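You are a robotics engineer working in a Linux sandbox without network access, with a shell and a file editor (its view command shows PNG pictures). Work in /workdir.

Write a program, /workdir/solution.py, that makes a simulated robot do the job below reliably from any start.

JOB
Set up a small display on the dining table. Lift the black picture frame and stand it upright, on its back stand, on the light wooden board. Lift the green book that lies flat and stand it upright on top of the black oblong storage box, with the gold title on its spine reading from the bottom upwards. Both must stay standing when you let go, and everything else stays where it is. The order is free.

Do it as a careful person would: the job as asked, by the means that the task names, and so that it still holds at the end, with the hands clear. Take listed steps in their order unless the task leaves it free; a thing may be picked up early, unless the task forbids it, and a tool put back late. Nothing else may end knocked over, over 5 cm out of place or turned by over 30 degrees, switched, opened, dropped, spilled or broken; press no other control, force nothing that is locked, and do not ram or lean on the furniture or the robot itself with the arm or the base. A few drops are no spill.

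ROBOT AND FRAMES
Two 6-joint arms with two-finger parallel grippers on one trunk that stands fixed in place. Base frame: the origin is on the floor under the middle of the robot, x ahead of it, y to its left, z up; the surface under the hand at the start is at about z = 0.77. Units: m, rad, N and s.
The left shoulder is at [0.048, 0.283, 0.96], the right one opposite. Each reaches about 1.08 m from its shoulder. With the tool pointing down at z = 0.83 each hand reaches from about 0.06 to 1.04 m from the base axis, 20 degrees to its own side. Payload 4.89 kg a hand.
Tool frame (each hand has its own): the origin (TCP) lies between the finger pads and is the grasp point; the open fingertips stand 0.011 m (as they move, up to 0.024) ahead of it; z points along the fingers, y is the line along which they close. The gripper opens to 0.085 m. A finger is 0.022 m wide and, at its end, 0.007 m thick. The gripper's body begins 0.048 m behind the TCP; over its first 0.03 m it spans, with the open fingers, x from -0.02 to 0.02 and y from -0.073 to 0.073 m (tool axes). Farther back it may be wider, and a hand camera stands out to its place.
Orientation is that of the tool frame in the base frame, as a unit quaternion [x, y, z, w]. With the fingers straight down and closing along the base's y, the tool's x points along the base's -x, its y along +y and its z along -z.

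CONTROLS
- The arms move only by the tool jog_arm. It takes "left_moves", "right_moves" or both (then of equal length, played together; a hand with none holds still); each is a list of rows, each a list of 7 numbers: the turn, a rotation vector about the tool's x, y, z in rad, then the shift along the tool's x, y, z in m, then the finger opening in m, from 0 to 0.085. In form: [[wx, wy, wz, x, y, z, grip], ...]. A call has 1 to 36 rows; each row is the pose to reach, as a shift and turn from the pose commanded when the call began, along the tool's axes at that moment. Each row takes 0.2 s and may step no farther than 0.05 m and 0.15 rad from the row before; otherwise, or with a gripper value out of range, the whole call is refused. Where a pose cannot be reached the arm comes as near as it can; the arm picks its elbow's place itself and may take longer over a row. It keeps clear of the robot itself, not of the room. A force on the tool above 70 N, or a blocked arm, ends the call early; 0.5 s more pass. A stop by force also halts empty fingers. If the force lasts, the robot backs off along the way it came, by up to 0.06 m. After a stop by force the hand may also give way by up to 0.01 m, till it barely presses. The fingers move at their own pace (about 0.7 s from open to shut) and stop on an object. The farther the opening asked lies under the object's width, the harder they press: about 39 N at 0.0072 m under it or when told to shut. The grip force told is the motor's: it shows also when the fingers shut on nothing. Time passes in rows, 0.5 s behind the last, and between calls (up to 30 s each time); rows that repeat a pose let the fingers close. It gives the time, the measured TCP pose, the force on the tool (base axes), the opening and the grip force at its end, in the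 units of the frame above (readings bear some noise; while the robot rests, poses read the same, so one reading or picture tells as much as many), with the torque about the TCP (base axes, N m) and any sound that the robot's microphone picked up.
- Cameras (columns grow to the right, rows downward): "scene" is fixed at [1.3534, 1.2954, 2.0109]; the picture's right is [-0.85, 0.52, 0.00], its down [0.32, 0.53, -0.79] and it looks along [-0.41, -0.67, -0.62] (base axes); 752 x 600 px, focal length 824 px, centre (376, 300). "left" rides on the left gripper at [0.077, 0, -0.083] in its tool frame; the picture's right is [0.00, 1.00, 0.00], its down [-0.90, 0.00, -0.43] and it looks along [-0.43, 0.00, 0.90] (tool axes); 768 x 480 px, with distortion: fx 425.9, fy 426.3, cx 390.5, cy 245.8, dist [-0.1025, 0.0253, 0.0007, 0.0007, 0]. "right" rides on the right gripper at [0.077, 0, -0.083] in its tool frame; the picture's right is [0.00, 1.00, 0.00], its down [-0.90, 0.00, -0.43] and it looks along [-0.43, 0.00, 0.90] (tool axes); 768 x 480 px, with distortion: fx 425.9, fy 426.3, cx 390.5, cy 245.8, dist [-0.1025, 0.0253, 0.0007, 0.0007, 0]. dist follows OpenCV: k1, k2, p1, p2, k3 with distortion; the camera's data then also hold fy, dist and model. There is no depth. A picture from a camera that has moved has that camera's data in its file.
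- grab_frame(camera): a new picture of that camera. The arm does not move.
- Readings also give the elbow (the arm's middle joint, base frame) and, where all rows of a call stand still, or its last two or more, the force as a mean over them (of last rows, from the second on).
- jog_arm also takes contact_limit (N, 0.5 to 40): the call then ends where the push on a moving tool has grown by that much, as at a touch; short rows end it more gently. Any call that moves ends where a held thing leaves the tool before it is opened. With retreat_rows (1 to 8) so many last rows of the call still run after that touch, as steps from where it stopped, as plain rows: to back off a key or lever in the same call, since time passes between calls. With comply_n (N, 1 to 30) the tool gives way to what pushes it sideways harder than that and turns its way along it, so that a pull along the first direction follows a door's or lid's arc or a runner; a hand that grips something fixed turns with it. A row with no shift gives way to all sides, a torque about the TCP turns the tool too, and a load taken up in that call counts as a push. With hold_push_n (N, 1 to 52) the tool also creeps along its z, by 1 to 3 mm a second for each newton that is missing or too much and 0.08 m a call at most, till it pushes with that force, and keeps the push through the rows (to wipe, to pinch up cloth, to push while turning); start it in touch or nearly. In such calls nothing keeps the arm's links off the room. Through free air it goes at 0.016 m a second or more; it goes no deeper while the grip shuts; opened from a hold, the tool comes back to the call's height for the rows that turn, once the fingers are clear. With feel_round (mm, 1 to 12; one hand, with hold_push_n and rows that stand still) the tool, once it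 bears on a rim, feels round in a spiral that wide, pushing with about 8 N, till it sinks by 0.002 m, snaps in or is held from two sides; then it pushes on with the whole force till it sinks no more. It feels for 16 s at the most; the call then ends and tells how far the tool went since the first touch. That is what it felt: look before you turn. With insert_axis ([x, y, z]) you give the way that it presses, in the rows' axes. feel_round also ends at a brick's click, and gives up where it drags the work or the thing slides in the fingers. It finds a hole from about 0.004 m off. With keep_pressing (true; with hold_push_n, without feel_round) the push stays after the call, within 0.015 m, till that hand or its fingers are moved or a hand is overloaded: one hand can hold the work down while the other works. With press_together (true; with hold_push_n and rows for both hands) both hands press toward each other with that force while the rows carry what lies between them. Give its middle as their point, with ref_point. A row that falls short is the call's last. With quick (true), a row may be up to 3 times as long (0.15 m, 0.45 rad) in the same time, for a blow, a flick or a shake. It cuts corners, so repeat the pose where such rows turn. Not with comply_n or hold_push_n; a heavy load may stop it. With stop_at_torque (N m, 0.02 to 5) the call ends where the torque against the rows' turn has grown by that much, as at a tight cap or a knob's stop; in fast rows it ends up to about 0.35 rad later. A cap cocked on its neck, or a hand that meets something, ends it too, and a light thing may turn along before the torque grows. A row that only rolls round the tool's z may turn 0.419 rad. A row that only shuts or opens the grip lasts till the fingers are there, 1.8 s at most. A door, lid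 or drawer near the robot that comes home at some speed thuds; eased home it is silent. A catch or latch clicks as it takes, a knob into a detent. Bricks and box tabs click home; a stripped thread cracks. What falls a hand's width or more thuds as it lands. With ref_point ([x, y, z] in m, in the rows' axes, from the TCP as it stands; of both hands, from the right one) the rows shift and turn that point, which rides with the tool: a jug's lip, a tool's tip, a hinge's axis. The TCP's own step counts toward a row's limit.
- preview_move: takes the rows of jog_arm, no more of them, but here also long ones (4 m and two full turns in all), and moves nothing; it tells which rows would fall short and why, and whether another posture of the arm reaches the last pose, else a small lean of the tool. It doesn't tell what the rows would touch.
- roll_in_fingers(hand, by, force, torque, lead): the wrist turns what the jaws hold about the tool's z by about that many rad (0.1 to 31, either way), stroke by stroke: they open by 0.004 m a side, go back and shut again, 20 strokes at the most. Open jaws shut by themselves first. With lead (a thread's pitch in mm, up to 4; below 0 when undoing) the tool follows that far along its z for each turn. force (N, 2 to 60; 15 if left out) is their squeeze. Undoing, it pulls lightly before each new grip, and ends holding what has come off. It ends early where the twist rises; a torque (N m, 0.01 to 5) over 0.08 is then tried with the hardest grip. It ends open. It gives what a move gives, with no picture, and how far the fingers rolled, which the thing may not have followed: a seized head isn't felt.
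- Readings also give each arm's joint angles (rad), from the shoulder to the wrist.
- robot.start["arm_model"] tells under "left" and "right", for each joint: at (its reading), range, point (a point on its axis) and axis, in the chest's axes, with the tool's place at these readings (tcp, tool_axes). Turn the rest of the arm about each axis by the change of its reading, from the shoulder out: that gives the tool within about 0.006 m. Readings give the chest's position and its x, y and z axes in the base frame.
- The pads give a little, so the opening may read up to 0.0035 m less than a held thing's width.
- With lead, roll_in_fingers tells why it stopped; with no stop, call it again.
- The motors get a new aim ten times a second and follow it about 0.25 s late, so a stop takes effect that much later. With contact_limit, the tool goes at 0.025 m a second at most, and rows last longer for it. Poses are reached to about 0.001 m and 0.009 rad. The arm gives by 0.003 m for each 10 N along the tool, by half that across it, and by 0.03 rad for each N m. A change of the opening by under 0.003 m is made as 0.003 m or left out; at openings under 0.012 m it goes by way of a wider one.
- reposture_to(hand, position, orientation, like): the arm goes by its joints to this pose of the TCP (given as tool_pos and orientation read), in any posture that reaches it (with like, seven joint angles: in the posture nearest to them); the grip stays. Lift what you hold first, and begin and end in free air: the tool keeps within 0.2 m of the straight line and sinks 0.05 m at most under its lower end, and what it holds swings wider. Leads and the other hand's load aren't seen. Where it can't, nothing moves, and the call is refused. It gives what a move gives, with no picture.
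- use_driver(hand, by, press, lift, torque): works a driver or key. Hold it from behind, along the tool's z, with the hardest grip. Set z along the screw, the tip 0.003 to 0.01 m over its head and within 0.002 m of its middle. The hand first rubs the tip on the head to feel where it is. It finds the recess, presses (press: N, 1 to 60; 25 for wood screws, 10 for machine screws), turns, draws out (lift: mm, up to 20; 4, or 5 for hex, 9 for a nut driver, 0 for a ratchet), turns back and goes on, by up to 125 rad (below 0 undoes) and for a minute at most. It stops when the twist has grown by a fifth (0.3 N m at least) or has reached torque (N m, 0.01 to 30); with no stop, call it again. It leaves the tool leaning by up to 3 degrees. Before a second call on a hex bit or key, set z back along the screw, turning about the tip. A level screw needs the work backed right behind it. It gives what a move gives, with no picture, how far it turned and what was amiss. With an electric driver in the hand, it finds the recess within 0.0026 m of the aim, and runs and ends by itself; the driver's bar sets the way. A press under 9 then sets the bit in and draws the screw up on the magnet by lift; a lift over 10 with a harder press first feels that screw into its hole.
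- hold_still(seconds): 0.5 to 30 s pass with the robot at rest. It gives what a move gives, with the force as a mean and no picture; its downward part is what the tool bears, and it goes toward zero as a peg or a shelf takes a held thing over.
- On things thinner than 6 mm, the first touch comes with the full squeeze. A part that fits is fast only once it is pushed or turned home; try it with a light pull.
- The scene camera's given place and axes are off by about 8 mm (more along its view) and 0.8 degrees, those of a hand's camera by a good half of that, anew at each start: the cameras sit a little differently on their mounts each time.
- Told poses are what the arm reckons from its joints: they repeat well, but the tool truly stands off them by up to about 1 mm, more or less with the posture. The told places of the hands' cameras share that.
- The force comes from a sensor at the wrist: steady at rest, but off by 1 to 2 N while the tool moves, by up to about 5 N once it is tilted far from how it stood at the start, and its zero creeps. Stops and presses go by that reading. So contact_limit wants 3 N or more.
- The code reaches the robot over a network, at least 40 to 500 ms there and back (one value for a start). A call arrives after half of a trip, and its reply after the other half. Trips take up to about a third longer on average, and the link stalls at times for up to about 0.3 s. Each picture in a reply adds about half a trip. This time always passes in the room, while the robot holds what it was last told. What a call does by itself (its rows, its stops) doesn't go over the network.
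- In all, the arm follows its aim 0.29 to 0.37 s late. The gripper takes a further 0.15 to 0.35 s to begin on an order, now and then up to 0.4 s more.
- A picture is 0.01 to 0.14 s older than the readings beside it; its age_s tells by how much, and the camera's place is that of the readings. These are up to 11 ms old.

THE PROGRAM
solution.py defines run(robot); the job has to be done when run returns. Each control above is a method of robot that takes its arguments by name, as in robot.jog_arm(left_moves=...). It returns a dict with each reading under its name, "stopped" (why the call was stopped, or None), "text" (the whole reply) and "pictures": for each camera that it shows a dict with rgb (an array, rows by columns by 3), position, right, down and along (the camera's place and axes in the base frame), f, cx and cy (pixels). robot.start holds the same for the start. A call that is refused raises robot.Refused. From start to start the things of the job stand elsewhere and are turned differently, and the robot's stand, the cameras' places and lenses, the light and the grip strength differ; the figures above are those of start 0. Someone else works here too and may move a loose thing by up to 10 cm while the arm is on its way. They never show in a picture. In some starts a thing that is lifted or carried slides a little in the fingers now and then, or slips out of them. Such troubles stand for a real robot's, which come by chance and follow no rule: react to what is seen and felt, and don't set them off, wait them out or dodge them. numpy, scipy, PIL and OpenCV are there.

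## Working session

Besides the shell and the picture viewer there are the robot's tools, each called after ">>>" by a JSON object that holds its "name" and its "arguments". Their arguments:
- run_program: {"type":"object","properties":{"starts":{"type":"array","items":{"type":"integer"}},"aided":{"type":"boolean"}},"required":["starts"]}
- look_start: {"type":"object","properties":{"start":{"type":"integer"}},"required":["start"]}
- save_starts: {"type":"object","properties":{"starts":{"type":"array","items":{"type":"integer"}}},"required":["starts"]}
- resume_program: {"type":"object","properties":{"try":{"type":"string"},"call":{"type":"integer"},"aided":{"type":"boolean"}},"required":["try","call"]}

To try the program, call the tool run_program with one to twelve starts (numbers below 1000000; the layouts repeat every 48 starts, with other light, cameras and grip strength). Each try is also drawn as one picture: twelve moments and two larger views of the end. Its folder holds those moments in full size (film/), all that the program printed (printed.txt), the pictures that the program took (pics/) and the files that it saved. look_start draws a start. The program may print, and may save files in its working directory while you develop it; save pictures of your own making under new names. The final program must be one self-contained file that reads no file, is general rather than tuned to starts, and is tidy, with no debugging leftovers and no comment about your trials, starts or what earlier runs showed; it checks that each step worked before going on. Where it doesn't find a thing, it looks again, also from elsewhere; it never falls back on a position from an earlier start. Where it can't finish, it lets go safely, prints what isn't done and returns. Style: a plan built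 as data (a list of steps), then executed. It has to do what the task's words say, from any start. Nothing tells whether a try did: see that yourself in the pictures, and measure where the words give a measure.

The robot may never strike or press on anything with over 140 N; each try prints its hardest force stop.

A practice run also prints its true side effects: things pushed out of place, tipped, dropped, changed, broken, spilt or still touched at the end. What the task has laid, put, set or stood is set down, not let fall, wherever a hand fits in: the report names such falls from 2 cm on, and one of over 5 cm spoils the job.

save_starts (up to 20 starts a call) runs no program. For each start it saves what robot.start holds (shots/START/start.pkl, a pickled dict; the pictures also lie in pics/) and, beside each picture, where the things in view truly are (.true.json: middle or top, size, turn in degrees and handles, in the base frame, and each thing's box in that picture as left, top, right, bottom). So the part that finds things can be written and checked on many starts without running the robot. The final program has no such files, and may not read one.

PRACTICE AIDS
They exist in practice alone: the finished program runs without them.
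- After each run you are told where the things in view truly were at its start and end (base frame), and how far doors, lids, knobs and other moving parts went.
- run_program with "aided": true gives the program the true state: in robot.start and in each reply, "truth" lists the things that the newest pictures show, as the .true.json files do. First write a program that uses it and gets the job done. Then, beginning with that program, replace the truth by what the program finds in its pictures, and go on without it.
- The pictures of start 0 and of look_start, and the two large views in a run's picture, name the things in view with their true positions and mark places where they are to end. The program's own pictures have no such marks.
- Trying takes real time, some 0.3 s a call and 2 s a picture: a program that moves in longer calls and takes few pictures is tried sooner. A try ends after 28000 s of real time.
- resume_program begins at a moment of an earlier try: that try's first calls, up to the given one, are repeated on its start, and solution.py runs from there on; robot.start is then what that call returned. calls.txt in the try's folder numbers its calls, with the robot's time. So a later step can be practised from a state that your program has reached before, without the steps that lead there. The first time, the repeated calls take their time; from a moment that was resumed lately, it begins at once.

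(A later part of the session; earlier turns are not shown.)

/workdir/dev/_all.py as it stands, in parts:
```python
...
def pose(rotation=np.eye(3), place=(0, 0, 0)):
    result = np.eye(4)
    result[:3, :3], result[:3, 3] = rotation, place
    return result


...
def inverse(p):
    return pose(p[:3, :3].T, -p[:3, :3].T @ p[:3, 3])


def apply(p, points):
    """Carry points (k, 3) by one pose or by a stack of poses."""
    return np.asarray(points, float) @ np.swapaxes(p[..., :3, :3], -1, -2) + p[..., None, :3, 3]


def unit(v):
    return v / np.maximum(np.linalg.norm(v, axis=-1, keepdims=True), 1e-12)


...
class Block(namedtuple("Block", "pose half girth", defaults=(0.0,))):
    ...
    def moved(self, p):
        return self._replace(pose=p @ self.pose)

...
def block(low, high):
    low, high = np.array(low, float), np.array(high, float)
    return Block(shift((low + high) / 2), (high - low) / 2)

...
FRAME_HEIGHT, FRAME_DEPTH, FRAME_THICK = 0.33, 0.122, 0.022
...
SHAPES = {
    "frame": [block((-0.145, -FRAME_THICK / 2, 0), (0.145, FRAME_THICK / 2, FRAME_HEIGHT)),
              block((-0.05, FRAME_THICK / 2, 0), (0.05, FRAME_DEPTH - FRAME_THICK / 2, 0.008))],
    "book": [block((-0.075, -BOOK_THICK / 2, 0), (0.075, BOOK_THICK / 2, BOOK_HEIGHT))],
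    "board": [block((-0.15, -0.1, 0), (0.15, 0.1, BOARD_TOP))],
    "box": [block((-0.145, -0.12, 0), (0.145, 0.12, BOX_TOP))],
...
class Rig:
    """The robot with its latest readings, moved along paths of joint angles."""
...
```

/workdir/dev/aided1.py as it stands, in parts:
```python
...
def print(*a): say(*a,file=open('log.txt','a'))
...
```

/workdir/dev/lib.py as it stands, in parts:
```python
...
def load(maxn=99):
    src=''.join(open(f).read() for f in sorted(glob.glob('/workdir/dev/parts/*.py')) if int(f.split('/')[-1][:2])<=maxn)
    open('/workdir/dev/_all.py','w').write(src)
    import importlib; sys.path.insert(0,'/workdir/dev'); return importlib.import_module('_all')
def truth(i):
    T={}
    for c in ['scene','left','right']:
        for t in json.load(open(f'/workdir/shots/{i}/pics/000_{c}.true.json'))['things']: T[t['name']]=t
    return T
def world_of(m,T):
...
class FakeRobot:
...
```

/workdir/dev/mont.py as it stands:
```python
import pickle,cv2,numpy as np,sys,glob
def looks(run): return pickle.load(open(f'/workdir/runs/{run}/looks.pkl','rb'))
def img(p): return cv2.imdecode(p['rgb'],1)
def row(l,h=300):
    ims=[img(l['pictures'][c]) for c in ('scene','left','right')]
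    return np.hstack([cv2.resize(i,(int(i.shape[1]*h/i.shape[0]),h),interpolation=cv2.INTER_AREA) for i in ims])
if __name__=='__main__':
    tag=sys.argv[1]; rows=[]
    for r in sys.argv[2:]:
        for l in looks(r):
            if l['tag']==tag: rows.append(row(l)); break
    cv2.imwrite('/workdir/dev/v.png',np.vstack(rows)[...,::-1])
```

View /workdir/dev/v1.png

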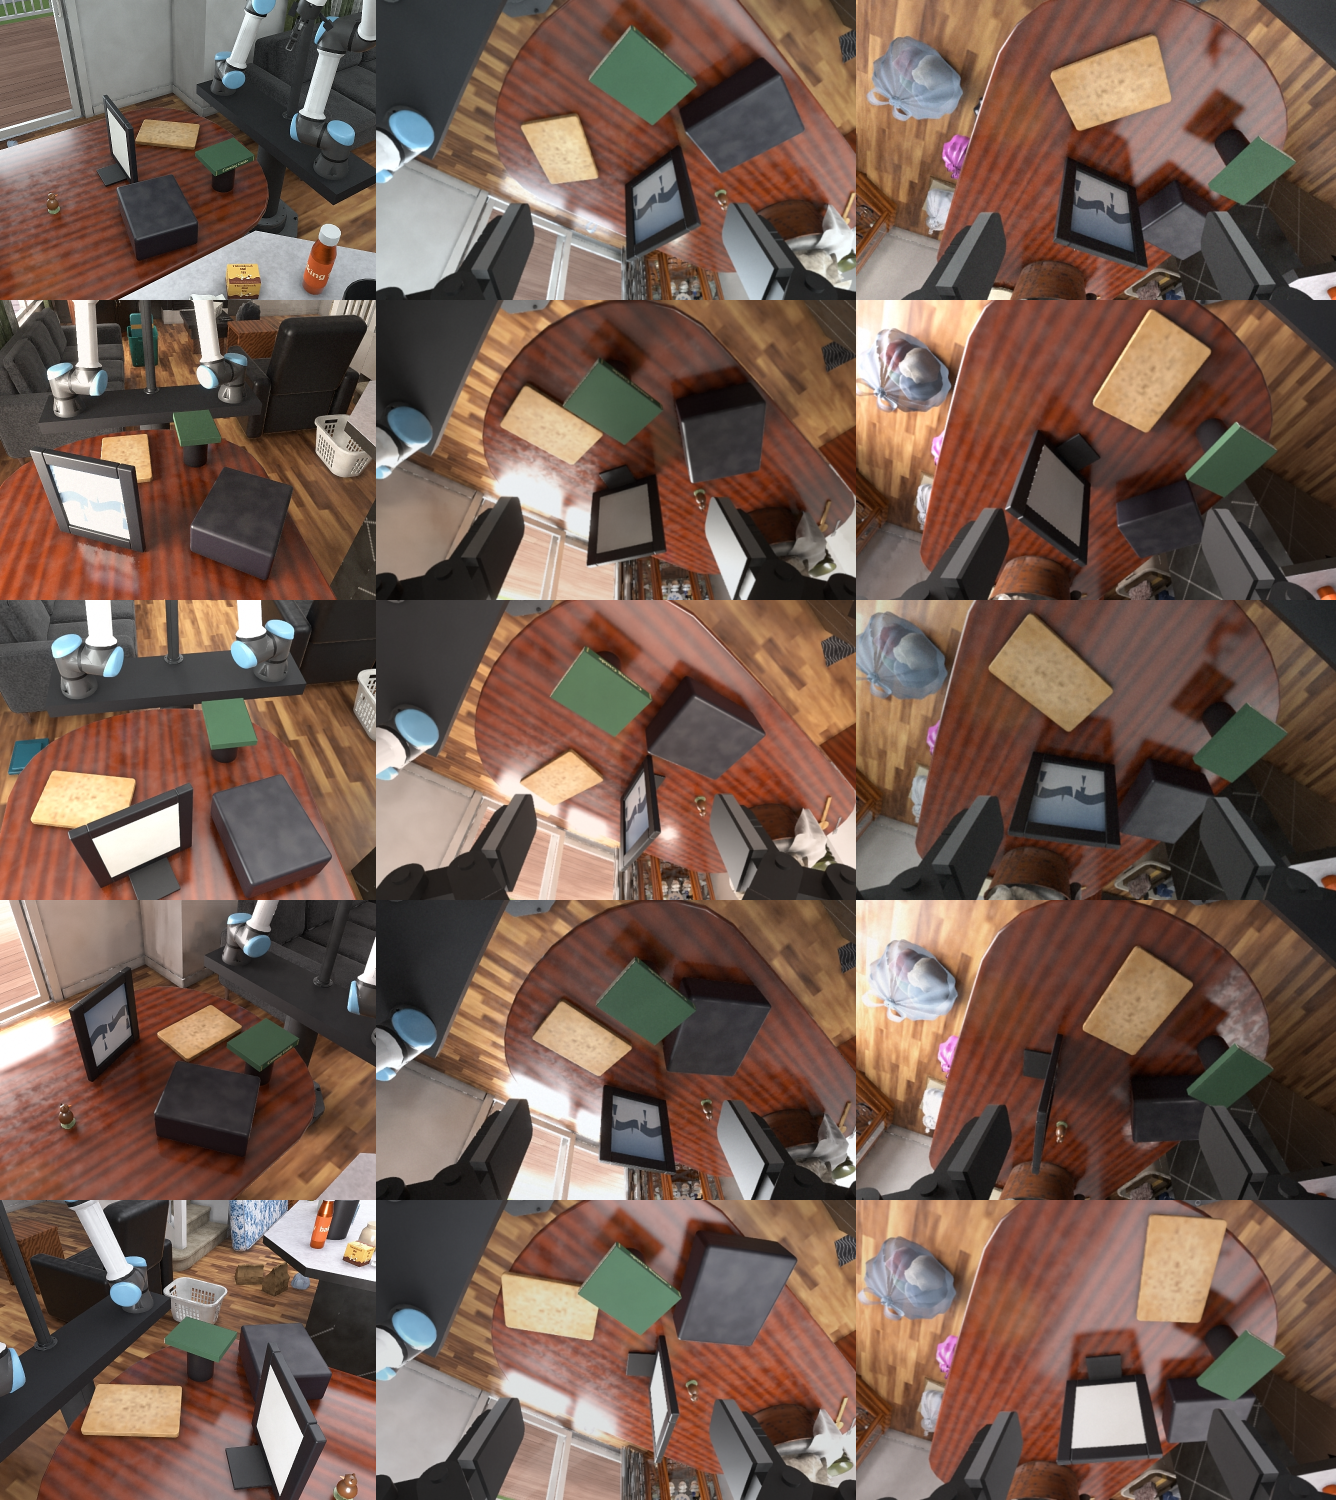

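View /workdir/dev/v.png

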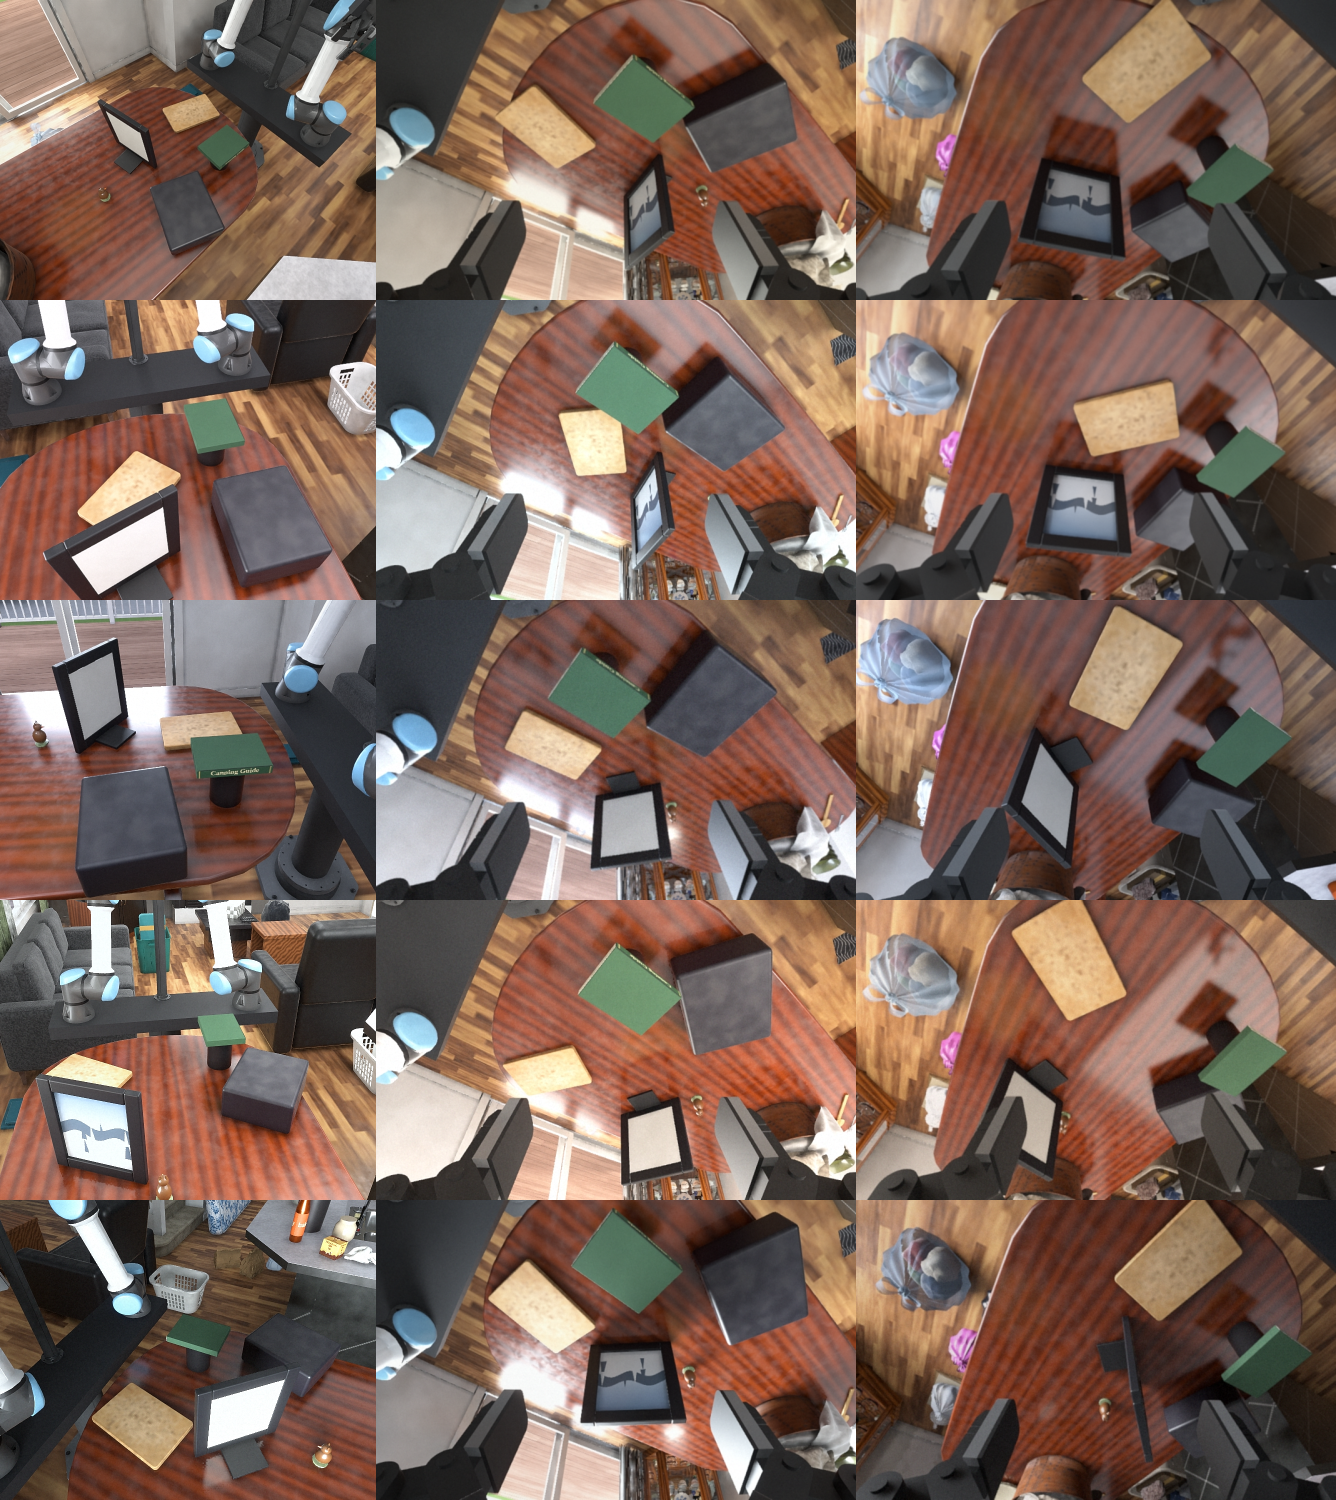

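```bash
cd /workdir && python - <<'E'
import pickle,json
L=pickle.load(open('runs/007_start3/looks.pkl','rb'))
l=L[1]
for c,p in l['pictures'].items(): print(c,{k:v for k,v in p.items() if k!='rgb'})
for n,t in l['truth'].items(): print(n,t)
print(l['reading'])
print([x['tag'] for x in L])
import glob
for i in range(0,36,3):
    s=pickle.load(open(f'shots/{i}/start.pkl','rb')); p=s['pictures']['scene']; print(i,{k:v for k,v in p.items() if k in('f','cx','cy','dist','position')},p['rgb'].shape, s['pictures']['left']['f'],s['pictures']['left']['rgb'].shape)
E
python dev/mont.py "frame waiting" 007_start0 007_start1 007_start2 007_start3 007_start6
```

```text
scene {'position': array([1.3845, 0.7412, 1.8185]), 'right': array([-0.7532,  0.6578,  0.    ]), 'down': array([ 0.4531,  0.5189, -0.7249]), 'along': array([-0.4768, -0.546 , -0.6889]), 'f': 764.0, 'cx': 376.0, 'cy': 300.0, 'age_s': 0.035}
left {'position': array([0.299 , 0.4184, 1.4995]), 'right': array([ 0.7799,  0.6258, -0.0023]), 'down': array([ 0.4634, -0.575 ,  0.6742]), 'along': array([ 0.4206, -0.527 , -0.7386]), 'f': 425.9, 'cx': 390.5, 'cy': 245.8, 'fy': 426.3, 'dist': array([-0.1025,  0.0253,  0.0007,  0.0007,  0.    ]), 'model': 'radial', 'age_s': 0.044}
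right {'position': array([ 0.9482, -0.2333,  1.2471]), 'right': array([ 0.2926, -0.9562, -0.003 ]), 'down': array([-0.9399, -0.2882,  0.1835]), 'along': array([-0.1762, -0.0509, -0.983 ]), 'f': 425.9, 'cx': 390.5, 'cy': 245.8, 'fy': 426.3, 'dist': array([-0.1025,  0.0253,  0.0007,  0.0007,  0.    ]), 'model': 'radial', 'age_s': 0.04}
standing picture {'name': 'standing picture', 'centre': [0.929, -0.293, 0.935], 'size': [0.29, 0.122, 0.33], 'yaw': -163.0, 'tilt': 0, 'foot_top_z': [0.77, 1.1]}
board {'name': 'board', 'top': [0.57, -0.135, 0.79], 'size': [0.276, 0.18], 'yaw': -1.0}
book {'name': 'book', 'centre': [0.57, 0.18, 0.933], 'size': [0.026, 0.15, 0.2], 'yaw': -179.0, 'tilt': 90, 'foot_top_z': [0.92, 0.946]}
black storage box {'name': 'black storage box', 'centre': [0.837, 0.2, 0.832], 'size': [0.29, 0.24, 0.125], 'yaw': -57.0, 'tilt': 0, 'foot_top_z': [0.77, 0.895]}
{'stopped': None, 'clock': 14.2, 'left_tool_pos': [0.3611, 0.3428, 1.4427], 'left_orientation': [0.428, 0.892, -0.064, 0.132], 'left_force': [-0.1, -0.2, -0.3], 'left_wrist_torque': [0.02, -0.02, 0.0], 'left_gripper_width': 0.0853, 'left_grasp_force': 0.0, 'left_joint angles': [-0.461, -0.307, 0.0, 0.995, 0.752, 1.283, -1.347], 'left_elbow': [-0.0521, 0.3569, 1.3647], 'right_tool_pos': [0.8965, -0.2488, 1.147], 'right_orientation': [0.981, 0.145, 0.128, -0.021], 'right_force': [-0.3, -0.1, 0.5], 'right_wrist_torque': [0.02, -0.05, 0.0], 'right_gripper_width': 0.0853, 'right_grasp_force': 0.1, 'right_joint angles': [0.023, 0.798, 0.0, 0.515, 1.564, 1.497, 2.88], 'right_elbow': [0.364, -0.4059, 1.2572], "right joints allow a turn about the tool's z of": [0.175, -5.934], 'chest position': [-0.0001, -0.0002, 0.9602], 'chest axes': [[1.0, 0.0001, 0.0], [-0.0001, 1.0, 0.0], [0.0, 0.0, 1.0]]}
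['survey', 'frame waiting', 'frame entered', 'frame lifted', 'frame carried', 'trouble', 'frame waiting', 'frame entered', 'frame lifted', 'frame carried', 'frame lowered', 'frame left', 'frame done', 'spine', 'book waiting', 'book entered', 'book lifted', 'book carried', 'book lowered', 'book left', 'book done']
0 {'position': array([1.3534, 1.2954, 2.0109]), 'f': 824.2, 'cx': 376.0, 'cy': 300.0} (600, 752, 3) 425.9 (480, 768, 3)
3 {'position': array([1.3845, 0.7412, 1.8185]), 'f': 764.0, 'cx': 376.0, 'cy': 300.0} (600, 752, 3) 425.9 (480, 768, 3)
6 {'position': array([ 0.9014, -0.5859,  1.5894]), 'f': 624.4, 'cx': 376.0, 'cy': 300.0} (600, 752, 3) 425.9 (480, 768, 3)
9 {'position': array([0.6517, 0.8186, 1.4936]), 'f': 645.6, 'cx': 376.0, 'cy': 300.0} (600, 752, 3) 425.9 (480, 768, 3)
12 {'position': array([ 0.7865, -0.5638,  1.676 ]), 'f': 590.8, 'cx': 376.0, 'cy': 300.0} (600, 752, 3) 425.9 (480, 768, 3)
15 {'position': array([ 1.1109, -0.5839,  1.6647]), 'f': 633.1, 'cx': 376.0, 'cy': 300.0} (600, 752, 3) 425.9 (480, 768, 3)
18 {'position': array([ 1.0003, -0.9018,  1.6491]), 'f': 501.0, 'cx': 376.0, 'cy': 300.0} (600, 752, 3) 425.9 (480, 768, 3)
21 {'position': array([ 0.6994, -0.9367,  1.4569]), 'f': 653.9, 'cx': 376.0, 'cy': 300.0} (600, 752, 3) 425.9 (480, 768, 3)
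24 {'position': array([ 1.6819, -0.0877,  1.99  ]), 'f': 824.2, 'cx': 376.0, 'cy': 300.0} (600, 752, 3) 425.9 (480, 768, 3)
27 {'position': array([1.2934, 0.5019, 1.6663]), 'f': 476.4, 'cx': 376.0, 'cy': 300.0} (600, 752, 3) 425.9 (480, 768, 3)
30 {'position': array([ 1.4744, -0.2262,  1.5229]), 'f': 527.2, 'cx': 376.0, 'cy': 300.0} (600, 752, 3) 425.9 (480, 768, 3)
33 {'position': array([1.1652, 0.5539, 1.6877]), 'f': 487.8, 'cx': 376.0, 'cy': 300.0} (600, 752, 3) 425.9 (480, 768, 3)
```

View /workdir/dev/v.png

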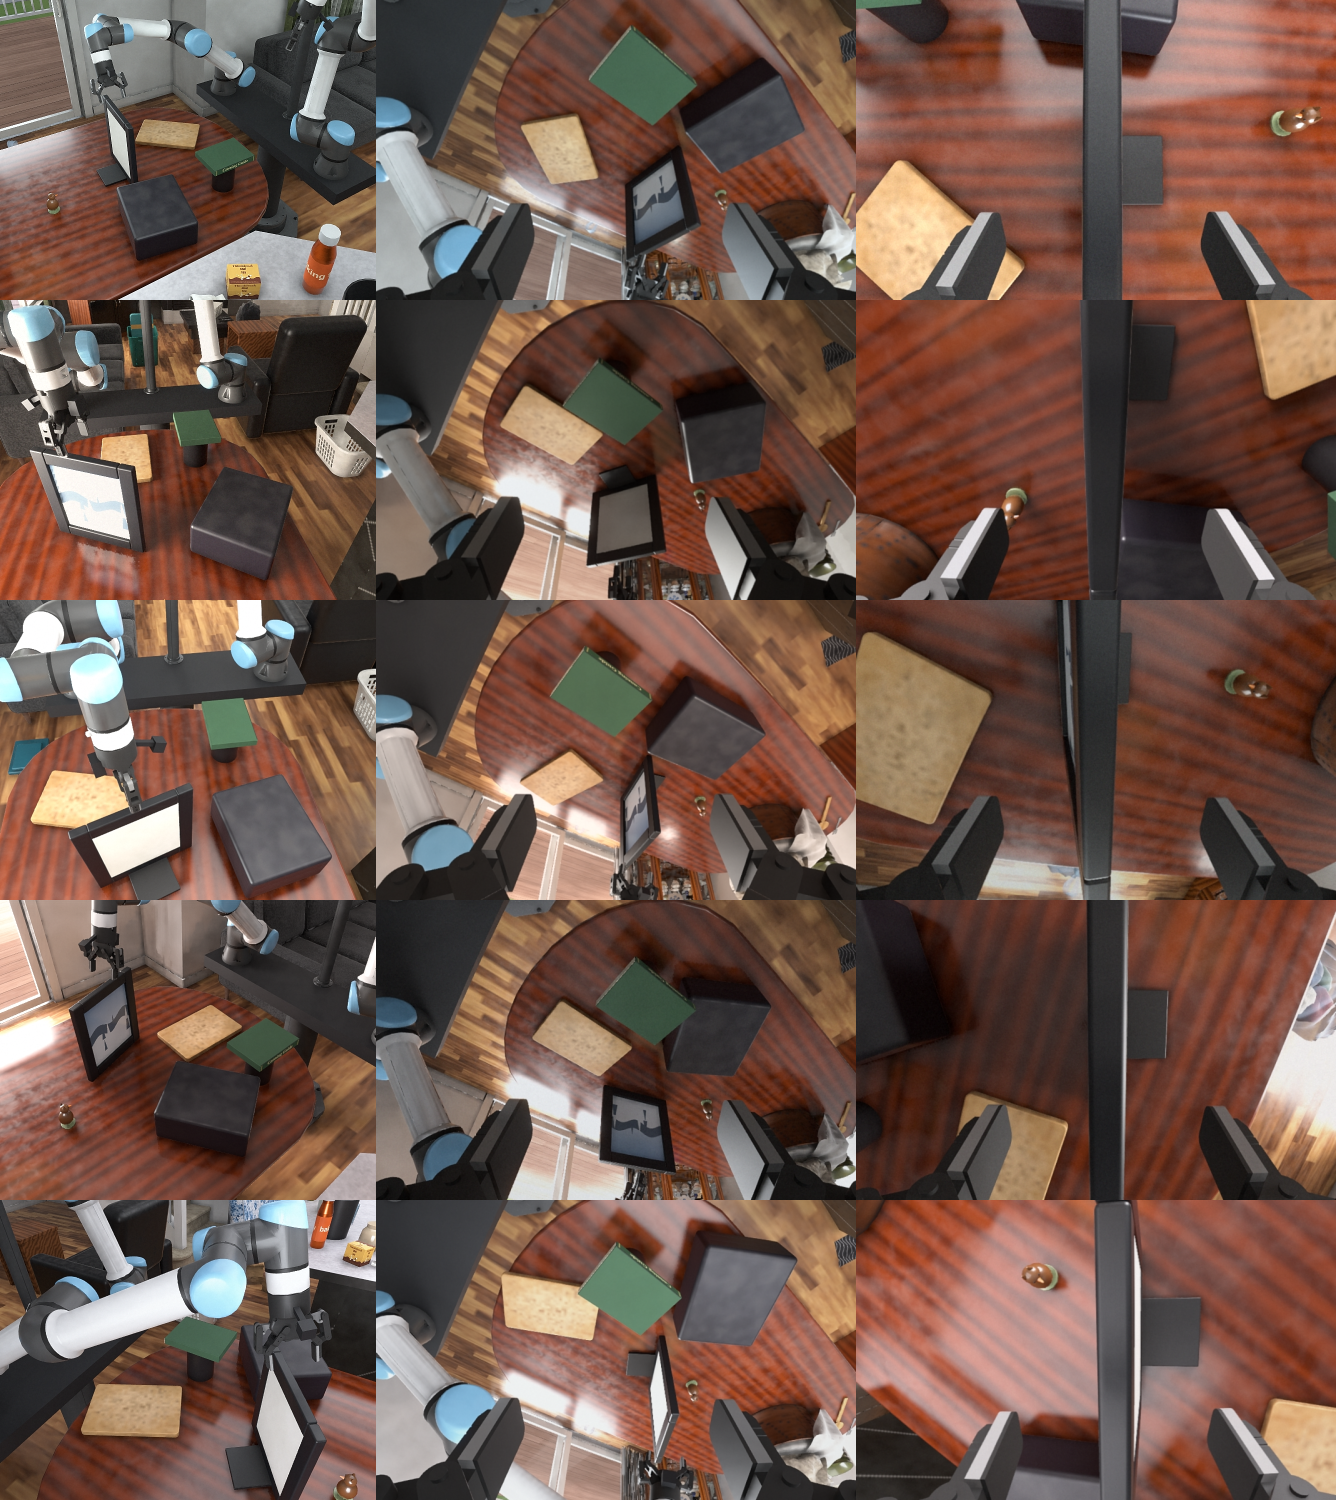

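```bash
cd /workdir && cat > dev/parts/50_view.py <<'E'

# ---------------------------------------------------------------- pictures

# What a camera sees of each thing: (block, how round its edges are, its colour).
Part = namedtuple("Part", "block rounding colour")
BAR = 0.04
LOOKS = {
    "frame": [Part(block((-0.145, -0.011, 0), (0.145, 0.011, BAR)), 0.002, "black"),
              Part(block((-0.145, -0.011, FRAME_HEIGHT - BAR), (0.145, 0.011, FRAME_HEIGHT)), 0.002, "black"),
              Part(block((-0.145, -0.011, 0), (BAR - 0.145, 0.011, FRAME_HEIGHT)), 0.002, "black"),
              Part(block((0.145 - BAR, -0.011, 0), (0.145, 0.011, FRAME_HEIGHT)), 0.002, "black"),
              Part(block((BAR - 0.145, -0.006, BAR), (0.145 - BAR, 0.009, FRAME_HEIGHT - BAR)), 0, "pale"),
              Part(SHAPES["frame"][1], 0.001, "black")],
    "book": [Part(SHAPES["book"][0], 0.001, "green")],
    "board": [Part(SHAPES["board"][0], 0.004, "tan")],
    "box": [Part(SHAPES["box"][0], 0.01, "black")],
}


def edges_of(part, spacing=0.012):
    """Points along a part's twelve edges, each with the normals of the two faces that meet there."""
    half, rows = part.block.half - part.rounding, []
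    for axis, signs in itertools.product(range(3), itertools.product((-1, 1), repeat=2)):
        first, second = np.delete(np.eye(3), axis, 0) * np.array(signs)[:, None]
        count = int(2 * half[axis] / spacing)
        rows += [((first + second) * half + np.eye(3)[axis] * (i - (count - 1) / 2) * spacing, first, second)
                 for i in range(count)]
    points, first, second = np.swapaxes(rows, 0, 1)
    return apply(part.block.pose, points), first, second


EDGES = {name: [edges_of(part) for part in parts] for name, parts in LOOKS.items()}


def entry(solid, eye, points):
    """How far along each ray from the eye (0) to a point (1) a block is met; infinite where it is missed."""
    origin, rays = apply(inverse(solid.pose), eye)[0], (points - eye) @ solid.pose[:3, :3] + 1e-12
    ends = np.array([(side * solid.half - origin) / rays for side in (-1, 1)])
    enters, leaves = ends.min(0).max(-1), ends.max(0).min(-1)
    return np.where((enters < leaves) & (leaves > 0), enters, np.inf)


class View:
    """One picture with its camera's lens and told pose."""

    def __init__(self, camera, picture):
        self.camera = camera
        self.rgb = cv2.GaussianBlur(picture["rgb"].astype(np.float32), (0, 0), 0.7)
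        axes = np.column_stack([picture[key] for key in ("right", "down", "along")])
        self.told = self.pose = pose(Rotation.from_matrix(axes).as_matrix(), picture["position"])
        self.focal = np.array([picture["f"], picture.get("fy", picture["f"])])
        self.centre = np.array([picture["cx"], picture["cy"]])
        self.distortion = picture.get("dist", np.zeros(5))

    @property
    def eye(self):
        return self.pose[:3, 3]

    def project(self, points):
        """Pixels of points, and whether they lie in the picture."""
        local = (points - self.eye) @ self.pose[:3, :3]
        flat = np.clip(local[..., :2] / np.maximum(local[..., 2:], 1e-3), -1.5, 1.5)
        k1, k2, p1, p2, k3 = self.distortion
        r2, tangential = (flat ** 2).sum(-1, keepdims=True), np.array([p2, p1])
        bent = flat * (1 + r2 * (k1 + r2 * (k2 + r2 * k3)) + 2 * (flat @ tangential)[..., None]) + r2 * tangential
        pixels = bent * self.focal + self.centre
        inside = (pixels > 4).all(-1) & (pixels < np.array(self.rgb.shape[1::-1]) - 5).all(-1)
        return pixels, inside & (local[..., 2] > 0.03)

    @staticmethod
    def sample(image, pixels):
        flat = pixels.reshape(len(pixels), -1, 2).astype(np.float32)
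        values = cv2.remap(image, flat, None, cv2.INTER_LINEAR, borderMode=cv2.BORDER_REPLICATE)
        return values.reshape(pixels.shape[:-1] + image.shape[2:])

    def unhidden(self, points, blocks, spheres):
        """Whether the eye's rays reach these points past the blocks and the arms' spheres."""
        rays = points - self.eye
        length = np.linalg.norm(rays, axis=-1)
        centres, radii = spheres[0] - self.eye, spheres[1]
        ahead = np.linalg.norm(centres, axis=1) > radii + 0.004
        along = unit(rays) @ centres[ahead].T
        crossed = ((centres[ahead] ** 2).sum(1) - along ** 2 < radii[ahead] ** 2) & (along > 0) & (along < length[:, None])
        clear = ~crossed.any(1)
        for solid in blocks:
            clear &= entry(solid, self.eye, points) > 1 - 0.003 / length
        return clear

    def outline(self, name, world, spheres):
        """Where a thing's outline should show: points (base frame), their outward normals and the colours inside."""
        place, parts, found = world[name], LOOKS[name], []
        others = [part.block.moved(world[other]) for other in LOOKS if other in world and other != name
                  for part in LOOKS[other]]
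        eye = apply(inverse(place), self.eye)[0]
        for part, (points, first, second) in zip(parts, EDGES[name]):
            facing = ((eye - points) * first).sum(1, keepdims=True), ((eye - points) * second).sum(1, keepdims=True)
            rim = (facing[0] * facing[1] < 0)[:, 0]
            normals = unit(first * np.abs(facing[1]) + second * np.abs(facing[0]))[rim]
            points = points[rim] + part.rounding * normals
            shows = np.ones(len(points), bool)
            for beside in parts:
                if beside is not part:
                    shows &= entry(beside.block, eye, points + 0.002 * normals) > (np.inf if beside.colour == part.colour else 1) - 1e-9 \
                        if beside.colour != part.colour else np.isinf(entry(beside.block, eye, points + 0.003 * normals))
            found.append((points[shows], normals[shows], np.full(shows.sum(), part.colour)))
        points, normals, colours = (np.concatenate(column) for column in zip(*found))
        points, normals = apply(place, points), normals @ place[:3, :3].T
        shows = self.project(points)[1] & self.unhidden(points, others, spheres)
        return points[shows], normals[shows], colours[shows]
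E
cat > dev/data.py <<'E'
import sys; sys.path.insert(0,'/workdir/dev')
from lib import *
import cv2
class R: pass
def run_looks(run):
    return pickle.load(open(f'/workdir/runs/{run}/looks.pkl','rb'))
_s0=None
def rig_for(m,reading,start=None):
    global _s0
    if _s0 is None: _s0=FakeRobot(0)
    rig=m.Rig(start or _s0); rig.reading=reading; return rig
def pics(l):
    return {c:dict(p,rgb=cv2.imdecode(p['rgb'],1)) if p['rgb'].ndim<3 else p for c,p in l['pictures'].items()}
def spheres(rig):
    a=[rig.spheres(h) for h in ('left','right')]
    return np.concatenate([x[0] for x in a]),np.concatenate([x[1] for x in a])
def shot(i):
    s=FakeRobot(i).start
    return dict(tag='start',pictures=s['pictures'],truth=truth(i),reading=s,grip=None)
RUNS=[r.split('/')[-2] for r in sorted(glob.glob('/workdir/runs/*/looks.pkl'))]
def draw(m,v,W,sp,scale=1):
    im=cv2.resize(np.clip(v.rgb,0,255).astype(np.uint8),None,fx=scale,fy=scale,interpolation=cv2.INTER_CUBIC)
    for n in m.LOOKS:
        if n in W:
            P,N,C=v.outline(n,W,sp)
            for p,c in zip(v.project(P)[0],C): cv2.circle(im,tuple(np.round(((p+0.5)*scale-0.5)*16).astype(int)),16,(0,255,255) if c!='pale' else (255,0,255),-1,cv2.LINE_AA,4)
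    return im
def save(im,n='v'): cv2.imwrite(f'/workdir/dev/{n}.png',im[...,::-1])
E
python - <<'E'
import sys; sys.path.insert(0,'/workdir/dev')
from data import *
m=load(50)
rows=[]
for run,k in (('007_start6',0),('007_start0',1)):
    l=run_looks(run)[k]; rig=rig_for(m,l['reading']); W=world_of(m,l['truth']); sp=spheres(rig)
    ims=[draw(m,m.View(c,p),W,sp) for c,p in pics(l).items()]
    rows.append(np.vstack([cv2.copyMakeBorder(i,0,0,0,768-i.shape[1],0) for i in ims]))
save(np.hstack(rows))
E
```

```text
(no output)
```

View /workdir/dev/v.png

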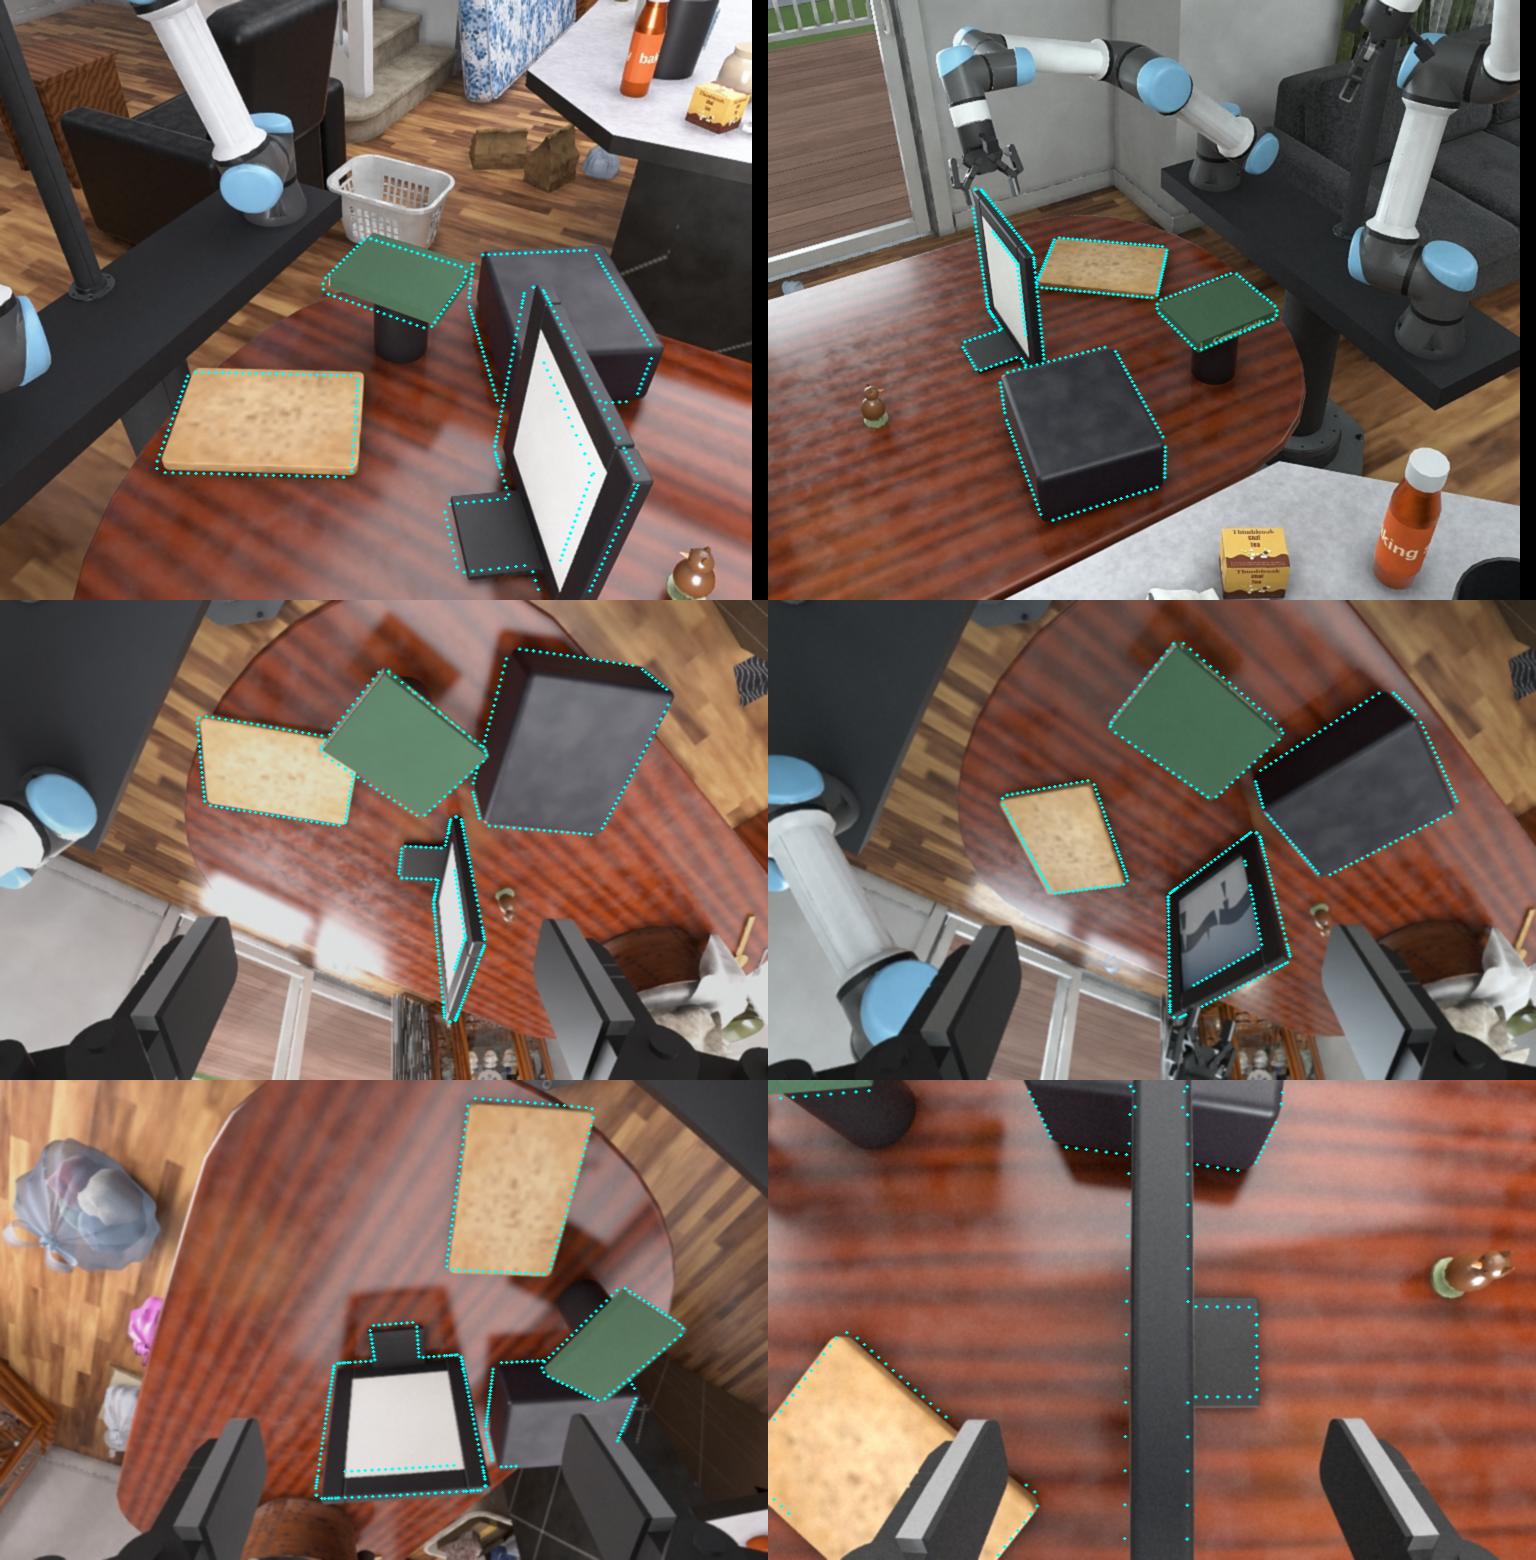

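```bash
cd /workdir && cat > dev/col.py <<'E'
from data import *
m=load(50)
rng=np.random.default_rng(0)
S={k:[] for k in ('table','frame','pane','board','box','book')}
def surf(b,n,inset):
    p=rng.uniform(-1,1,(n,3))*np.maximum(b.half-inset,0); ax=rng.integers(0,3,n); s=rng.choice([-1,1],n)
    p[np.arange(n),ax]=s*b.half[ax]; ok=np.array([np.delete(b.half,a).min()>inset*0.9 for a in ax])
    return m.apply(b.pose,p[ok])
L=[shot(i) for i in range(36)]
for r in RUNS: L+=[l for l in run_looks(r) if l['tag'] in('survey','frame waiting','book waiting','book done')]
for l in L:
    rig=rig_for(m,l['reading']); W=world_of(m,l['truth']); sp=spheres(rig)
    allb=[p.block.moved(W[n]) for n in m.LOOKS if n in W for p in m.LOOKS[n]]
    for c,p in pics(l).items():
        v=m.View(c,p)
        pts={'table':np.column_stack([rng.uniform(0.45,1.2,150),rng.uniform(-0.45,0.3,150),np.full(150,0.77)])}
        for n in m.LOOKS:
            if n in W:
                for k,part in enumerate(m.LOOKS[n]):
                    key='pane' if part.colour=='pale' else n
                    q=surf(part.block.moved(W[n]),150 if n!='frame' else 60,0.02 if n=='frame' else 0.03)
                    pts[key]=np.vstack([pts.get(key,np.zeros((0,3))),q])
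        for k,q in pts.items():
            px,ok=v.project(q); ok&=v.unhidden(q,allb,sp)
            if ok.any(): S[k].append(v.sample(v.rgb,px[ok]))
im=np.full((700,1400,3),255,np.uint8)
cols=dict(table=(200,40,20),frame=(0,0,0),pane=(120,160,255),board=(230,170,0),box=(130,0,160),book=(0,170,0))
for k,v in S.items():
    x=np.vstack(v); lg=np.log(x+12); a=lg[:,0]-lg[:,1]; b=lg[:,1]-lg[:,2]; g=lg[:,1]
    print(k,len(x),'a',np.percentile(a,[1,5,25,50,75,95,99]),'b',np.percentile(b,[1,5,50,95,99]),'G',np.percentile(x[:,1],[1,5,50,95,99]))
    for i in rng.choice(len(x),min(len(x),3000)):
        cv2.circle(im,(int(250+400*a[i]),int(500-600*b[i])),1,cols[k],-1); cv2.circle(im,(int(950+400*a[i]),int(700-(g[i]-2.5)*220)),1,cols[k],-1)
save(im)
E
cd dev && python col.py
```

```text
table 20282 a [0.002 0.128 0.348 0.473 0.564 0.677 0.748] b [-0.033  0.015  0.189  0.424  0.546] G [ 13.715  30.062  71.598 141.595 197.865]
frame 9566 a [-0.07  -0.03   0.02   0.089  0.186  0.375  0.654] b [-0.125 -0.081  0.008  0.209  0.348] G [  6.85   12.347  39.419 156.24  243.657]
pane 2025 a [-0.151 -0.114 -0.019  0.     0.026  0.079  0.133] b [-0.15  -0.115  0.002  0.078  0.131] G [ 38.103  69.136 188.63  254.525 254.926]
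board 4514 a [-0.001  0.022  0.122  0.16   0.188  0.221  0.243] b [0.031 0.142 0.251 0.332 0.371] G [ 52.745 112.48  173.437 242.925 254.09 ]
box 14300 a [-0.043 -0.021  0.026  0.122  0.278  0.426  0.618] b [-0.152 -0.119 -0.033  0.114  0.298] G [  6.456  11.497  47.712 111.853 157.309]
book 5160 a [-0.345 -0.335 -0.301 -0.275 -0.247 -0.182 -0.002] b [0.115 0.152 0.222 0.279 0.293] G [ 41.288  65.571 105.686 161.404 233.602]
```

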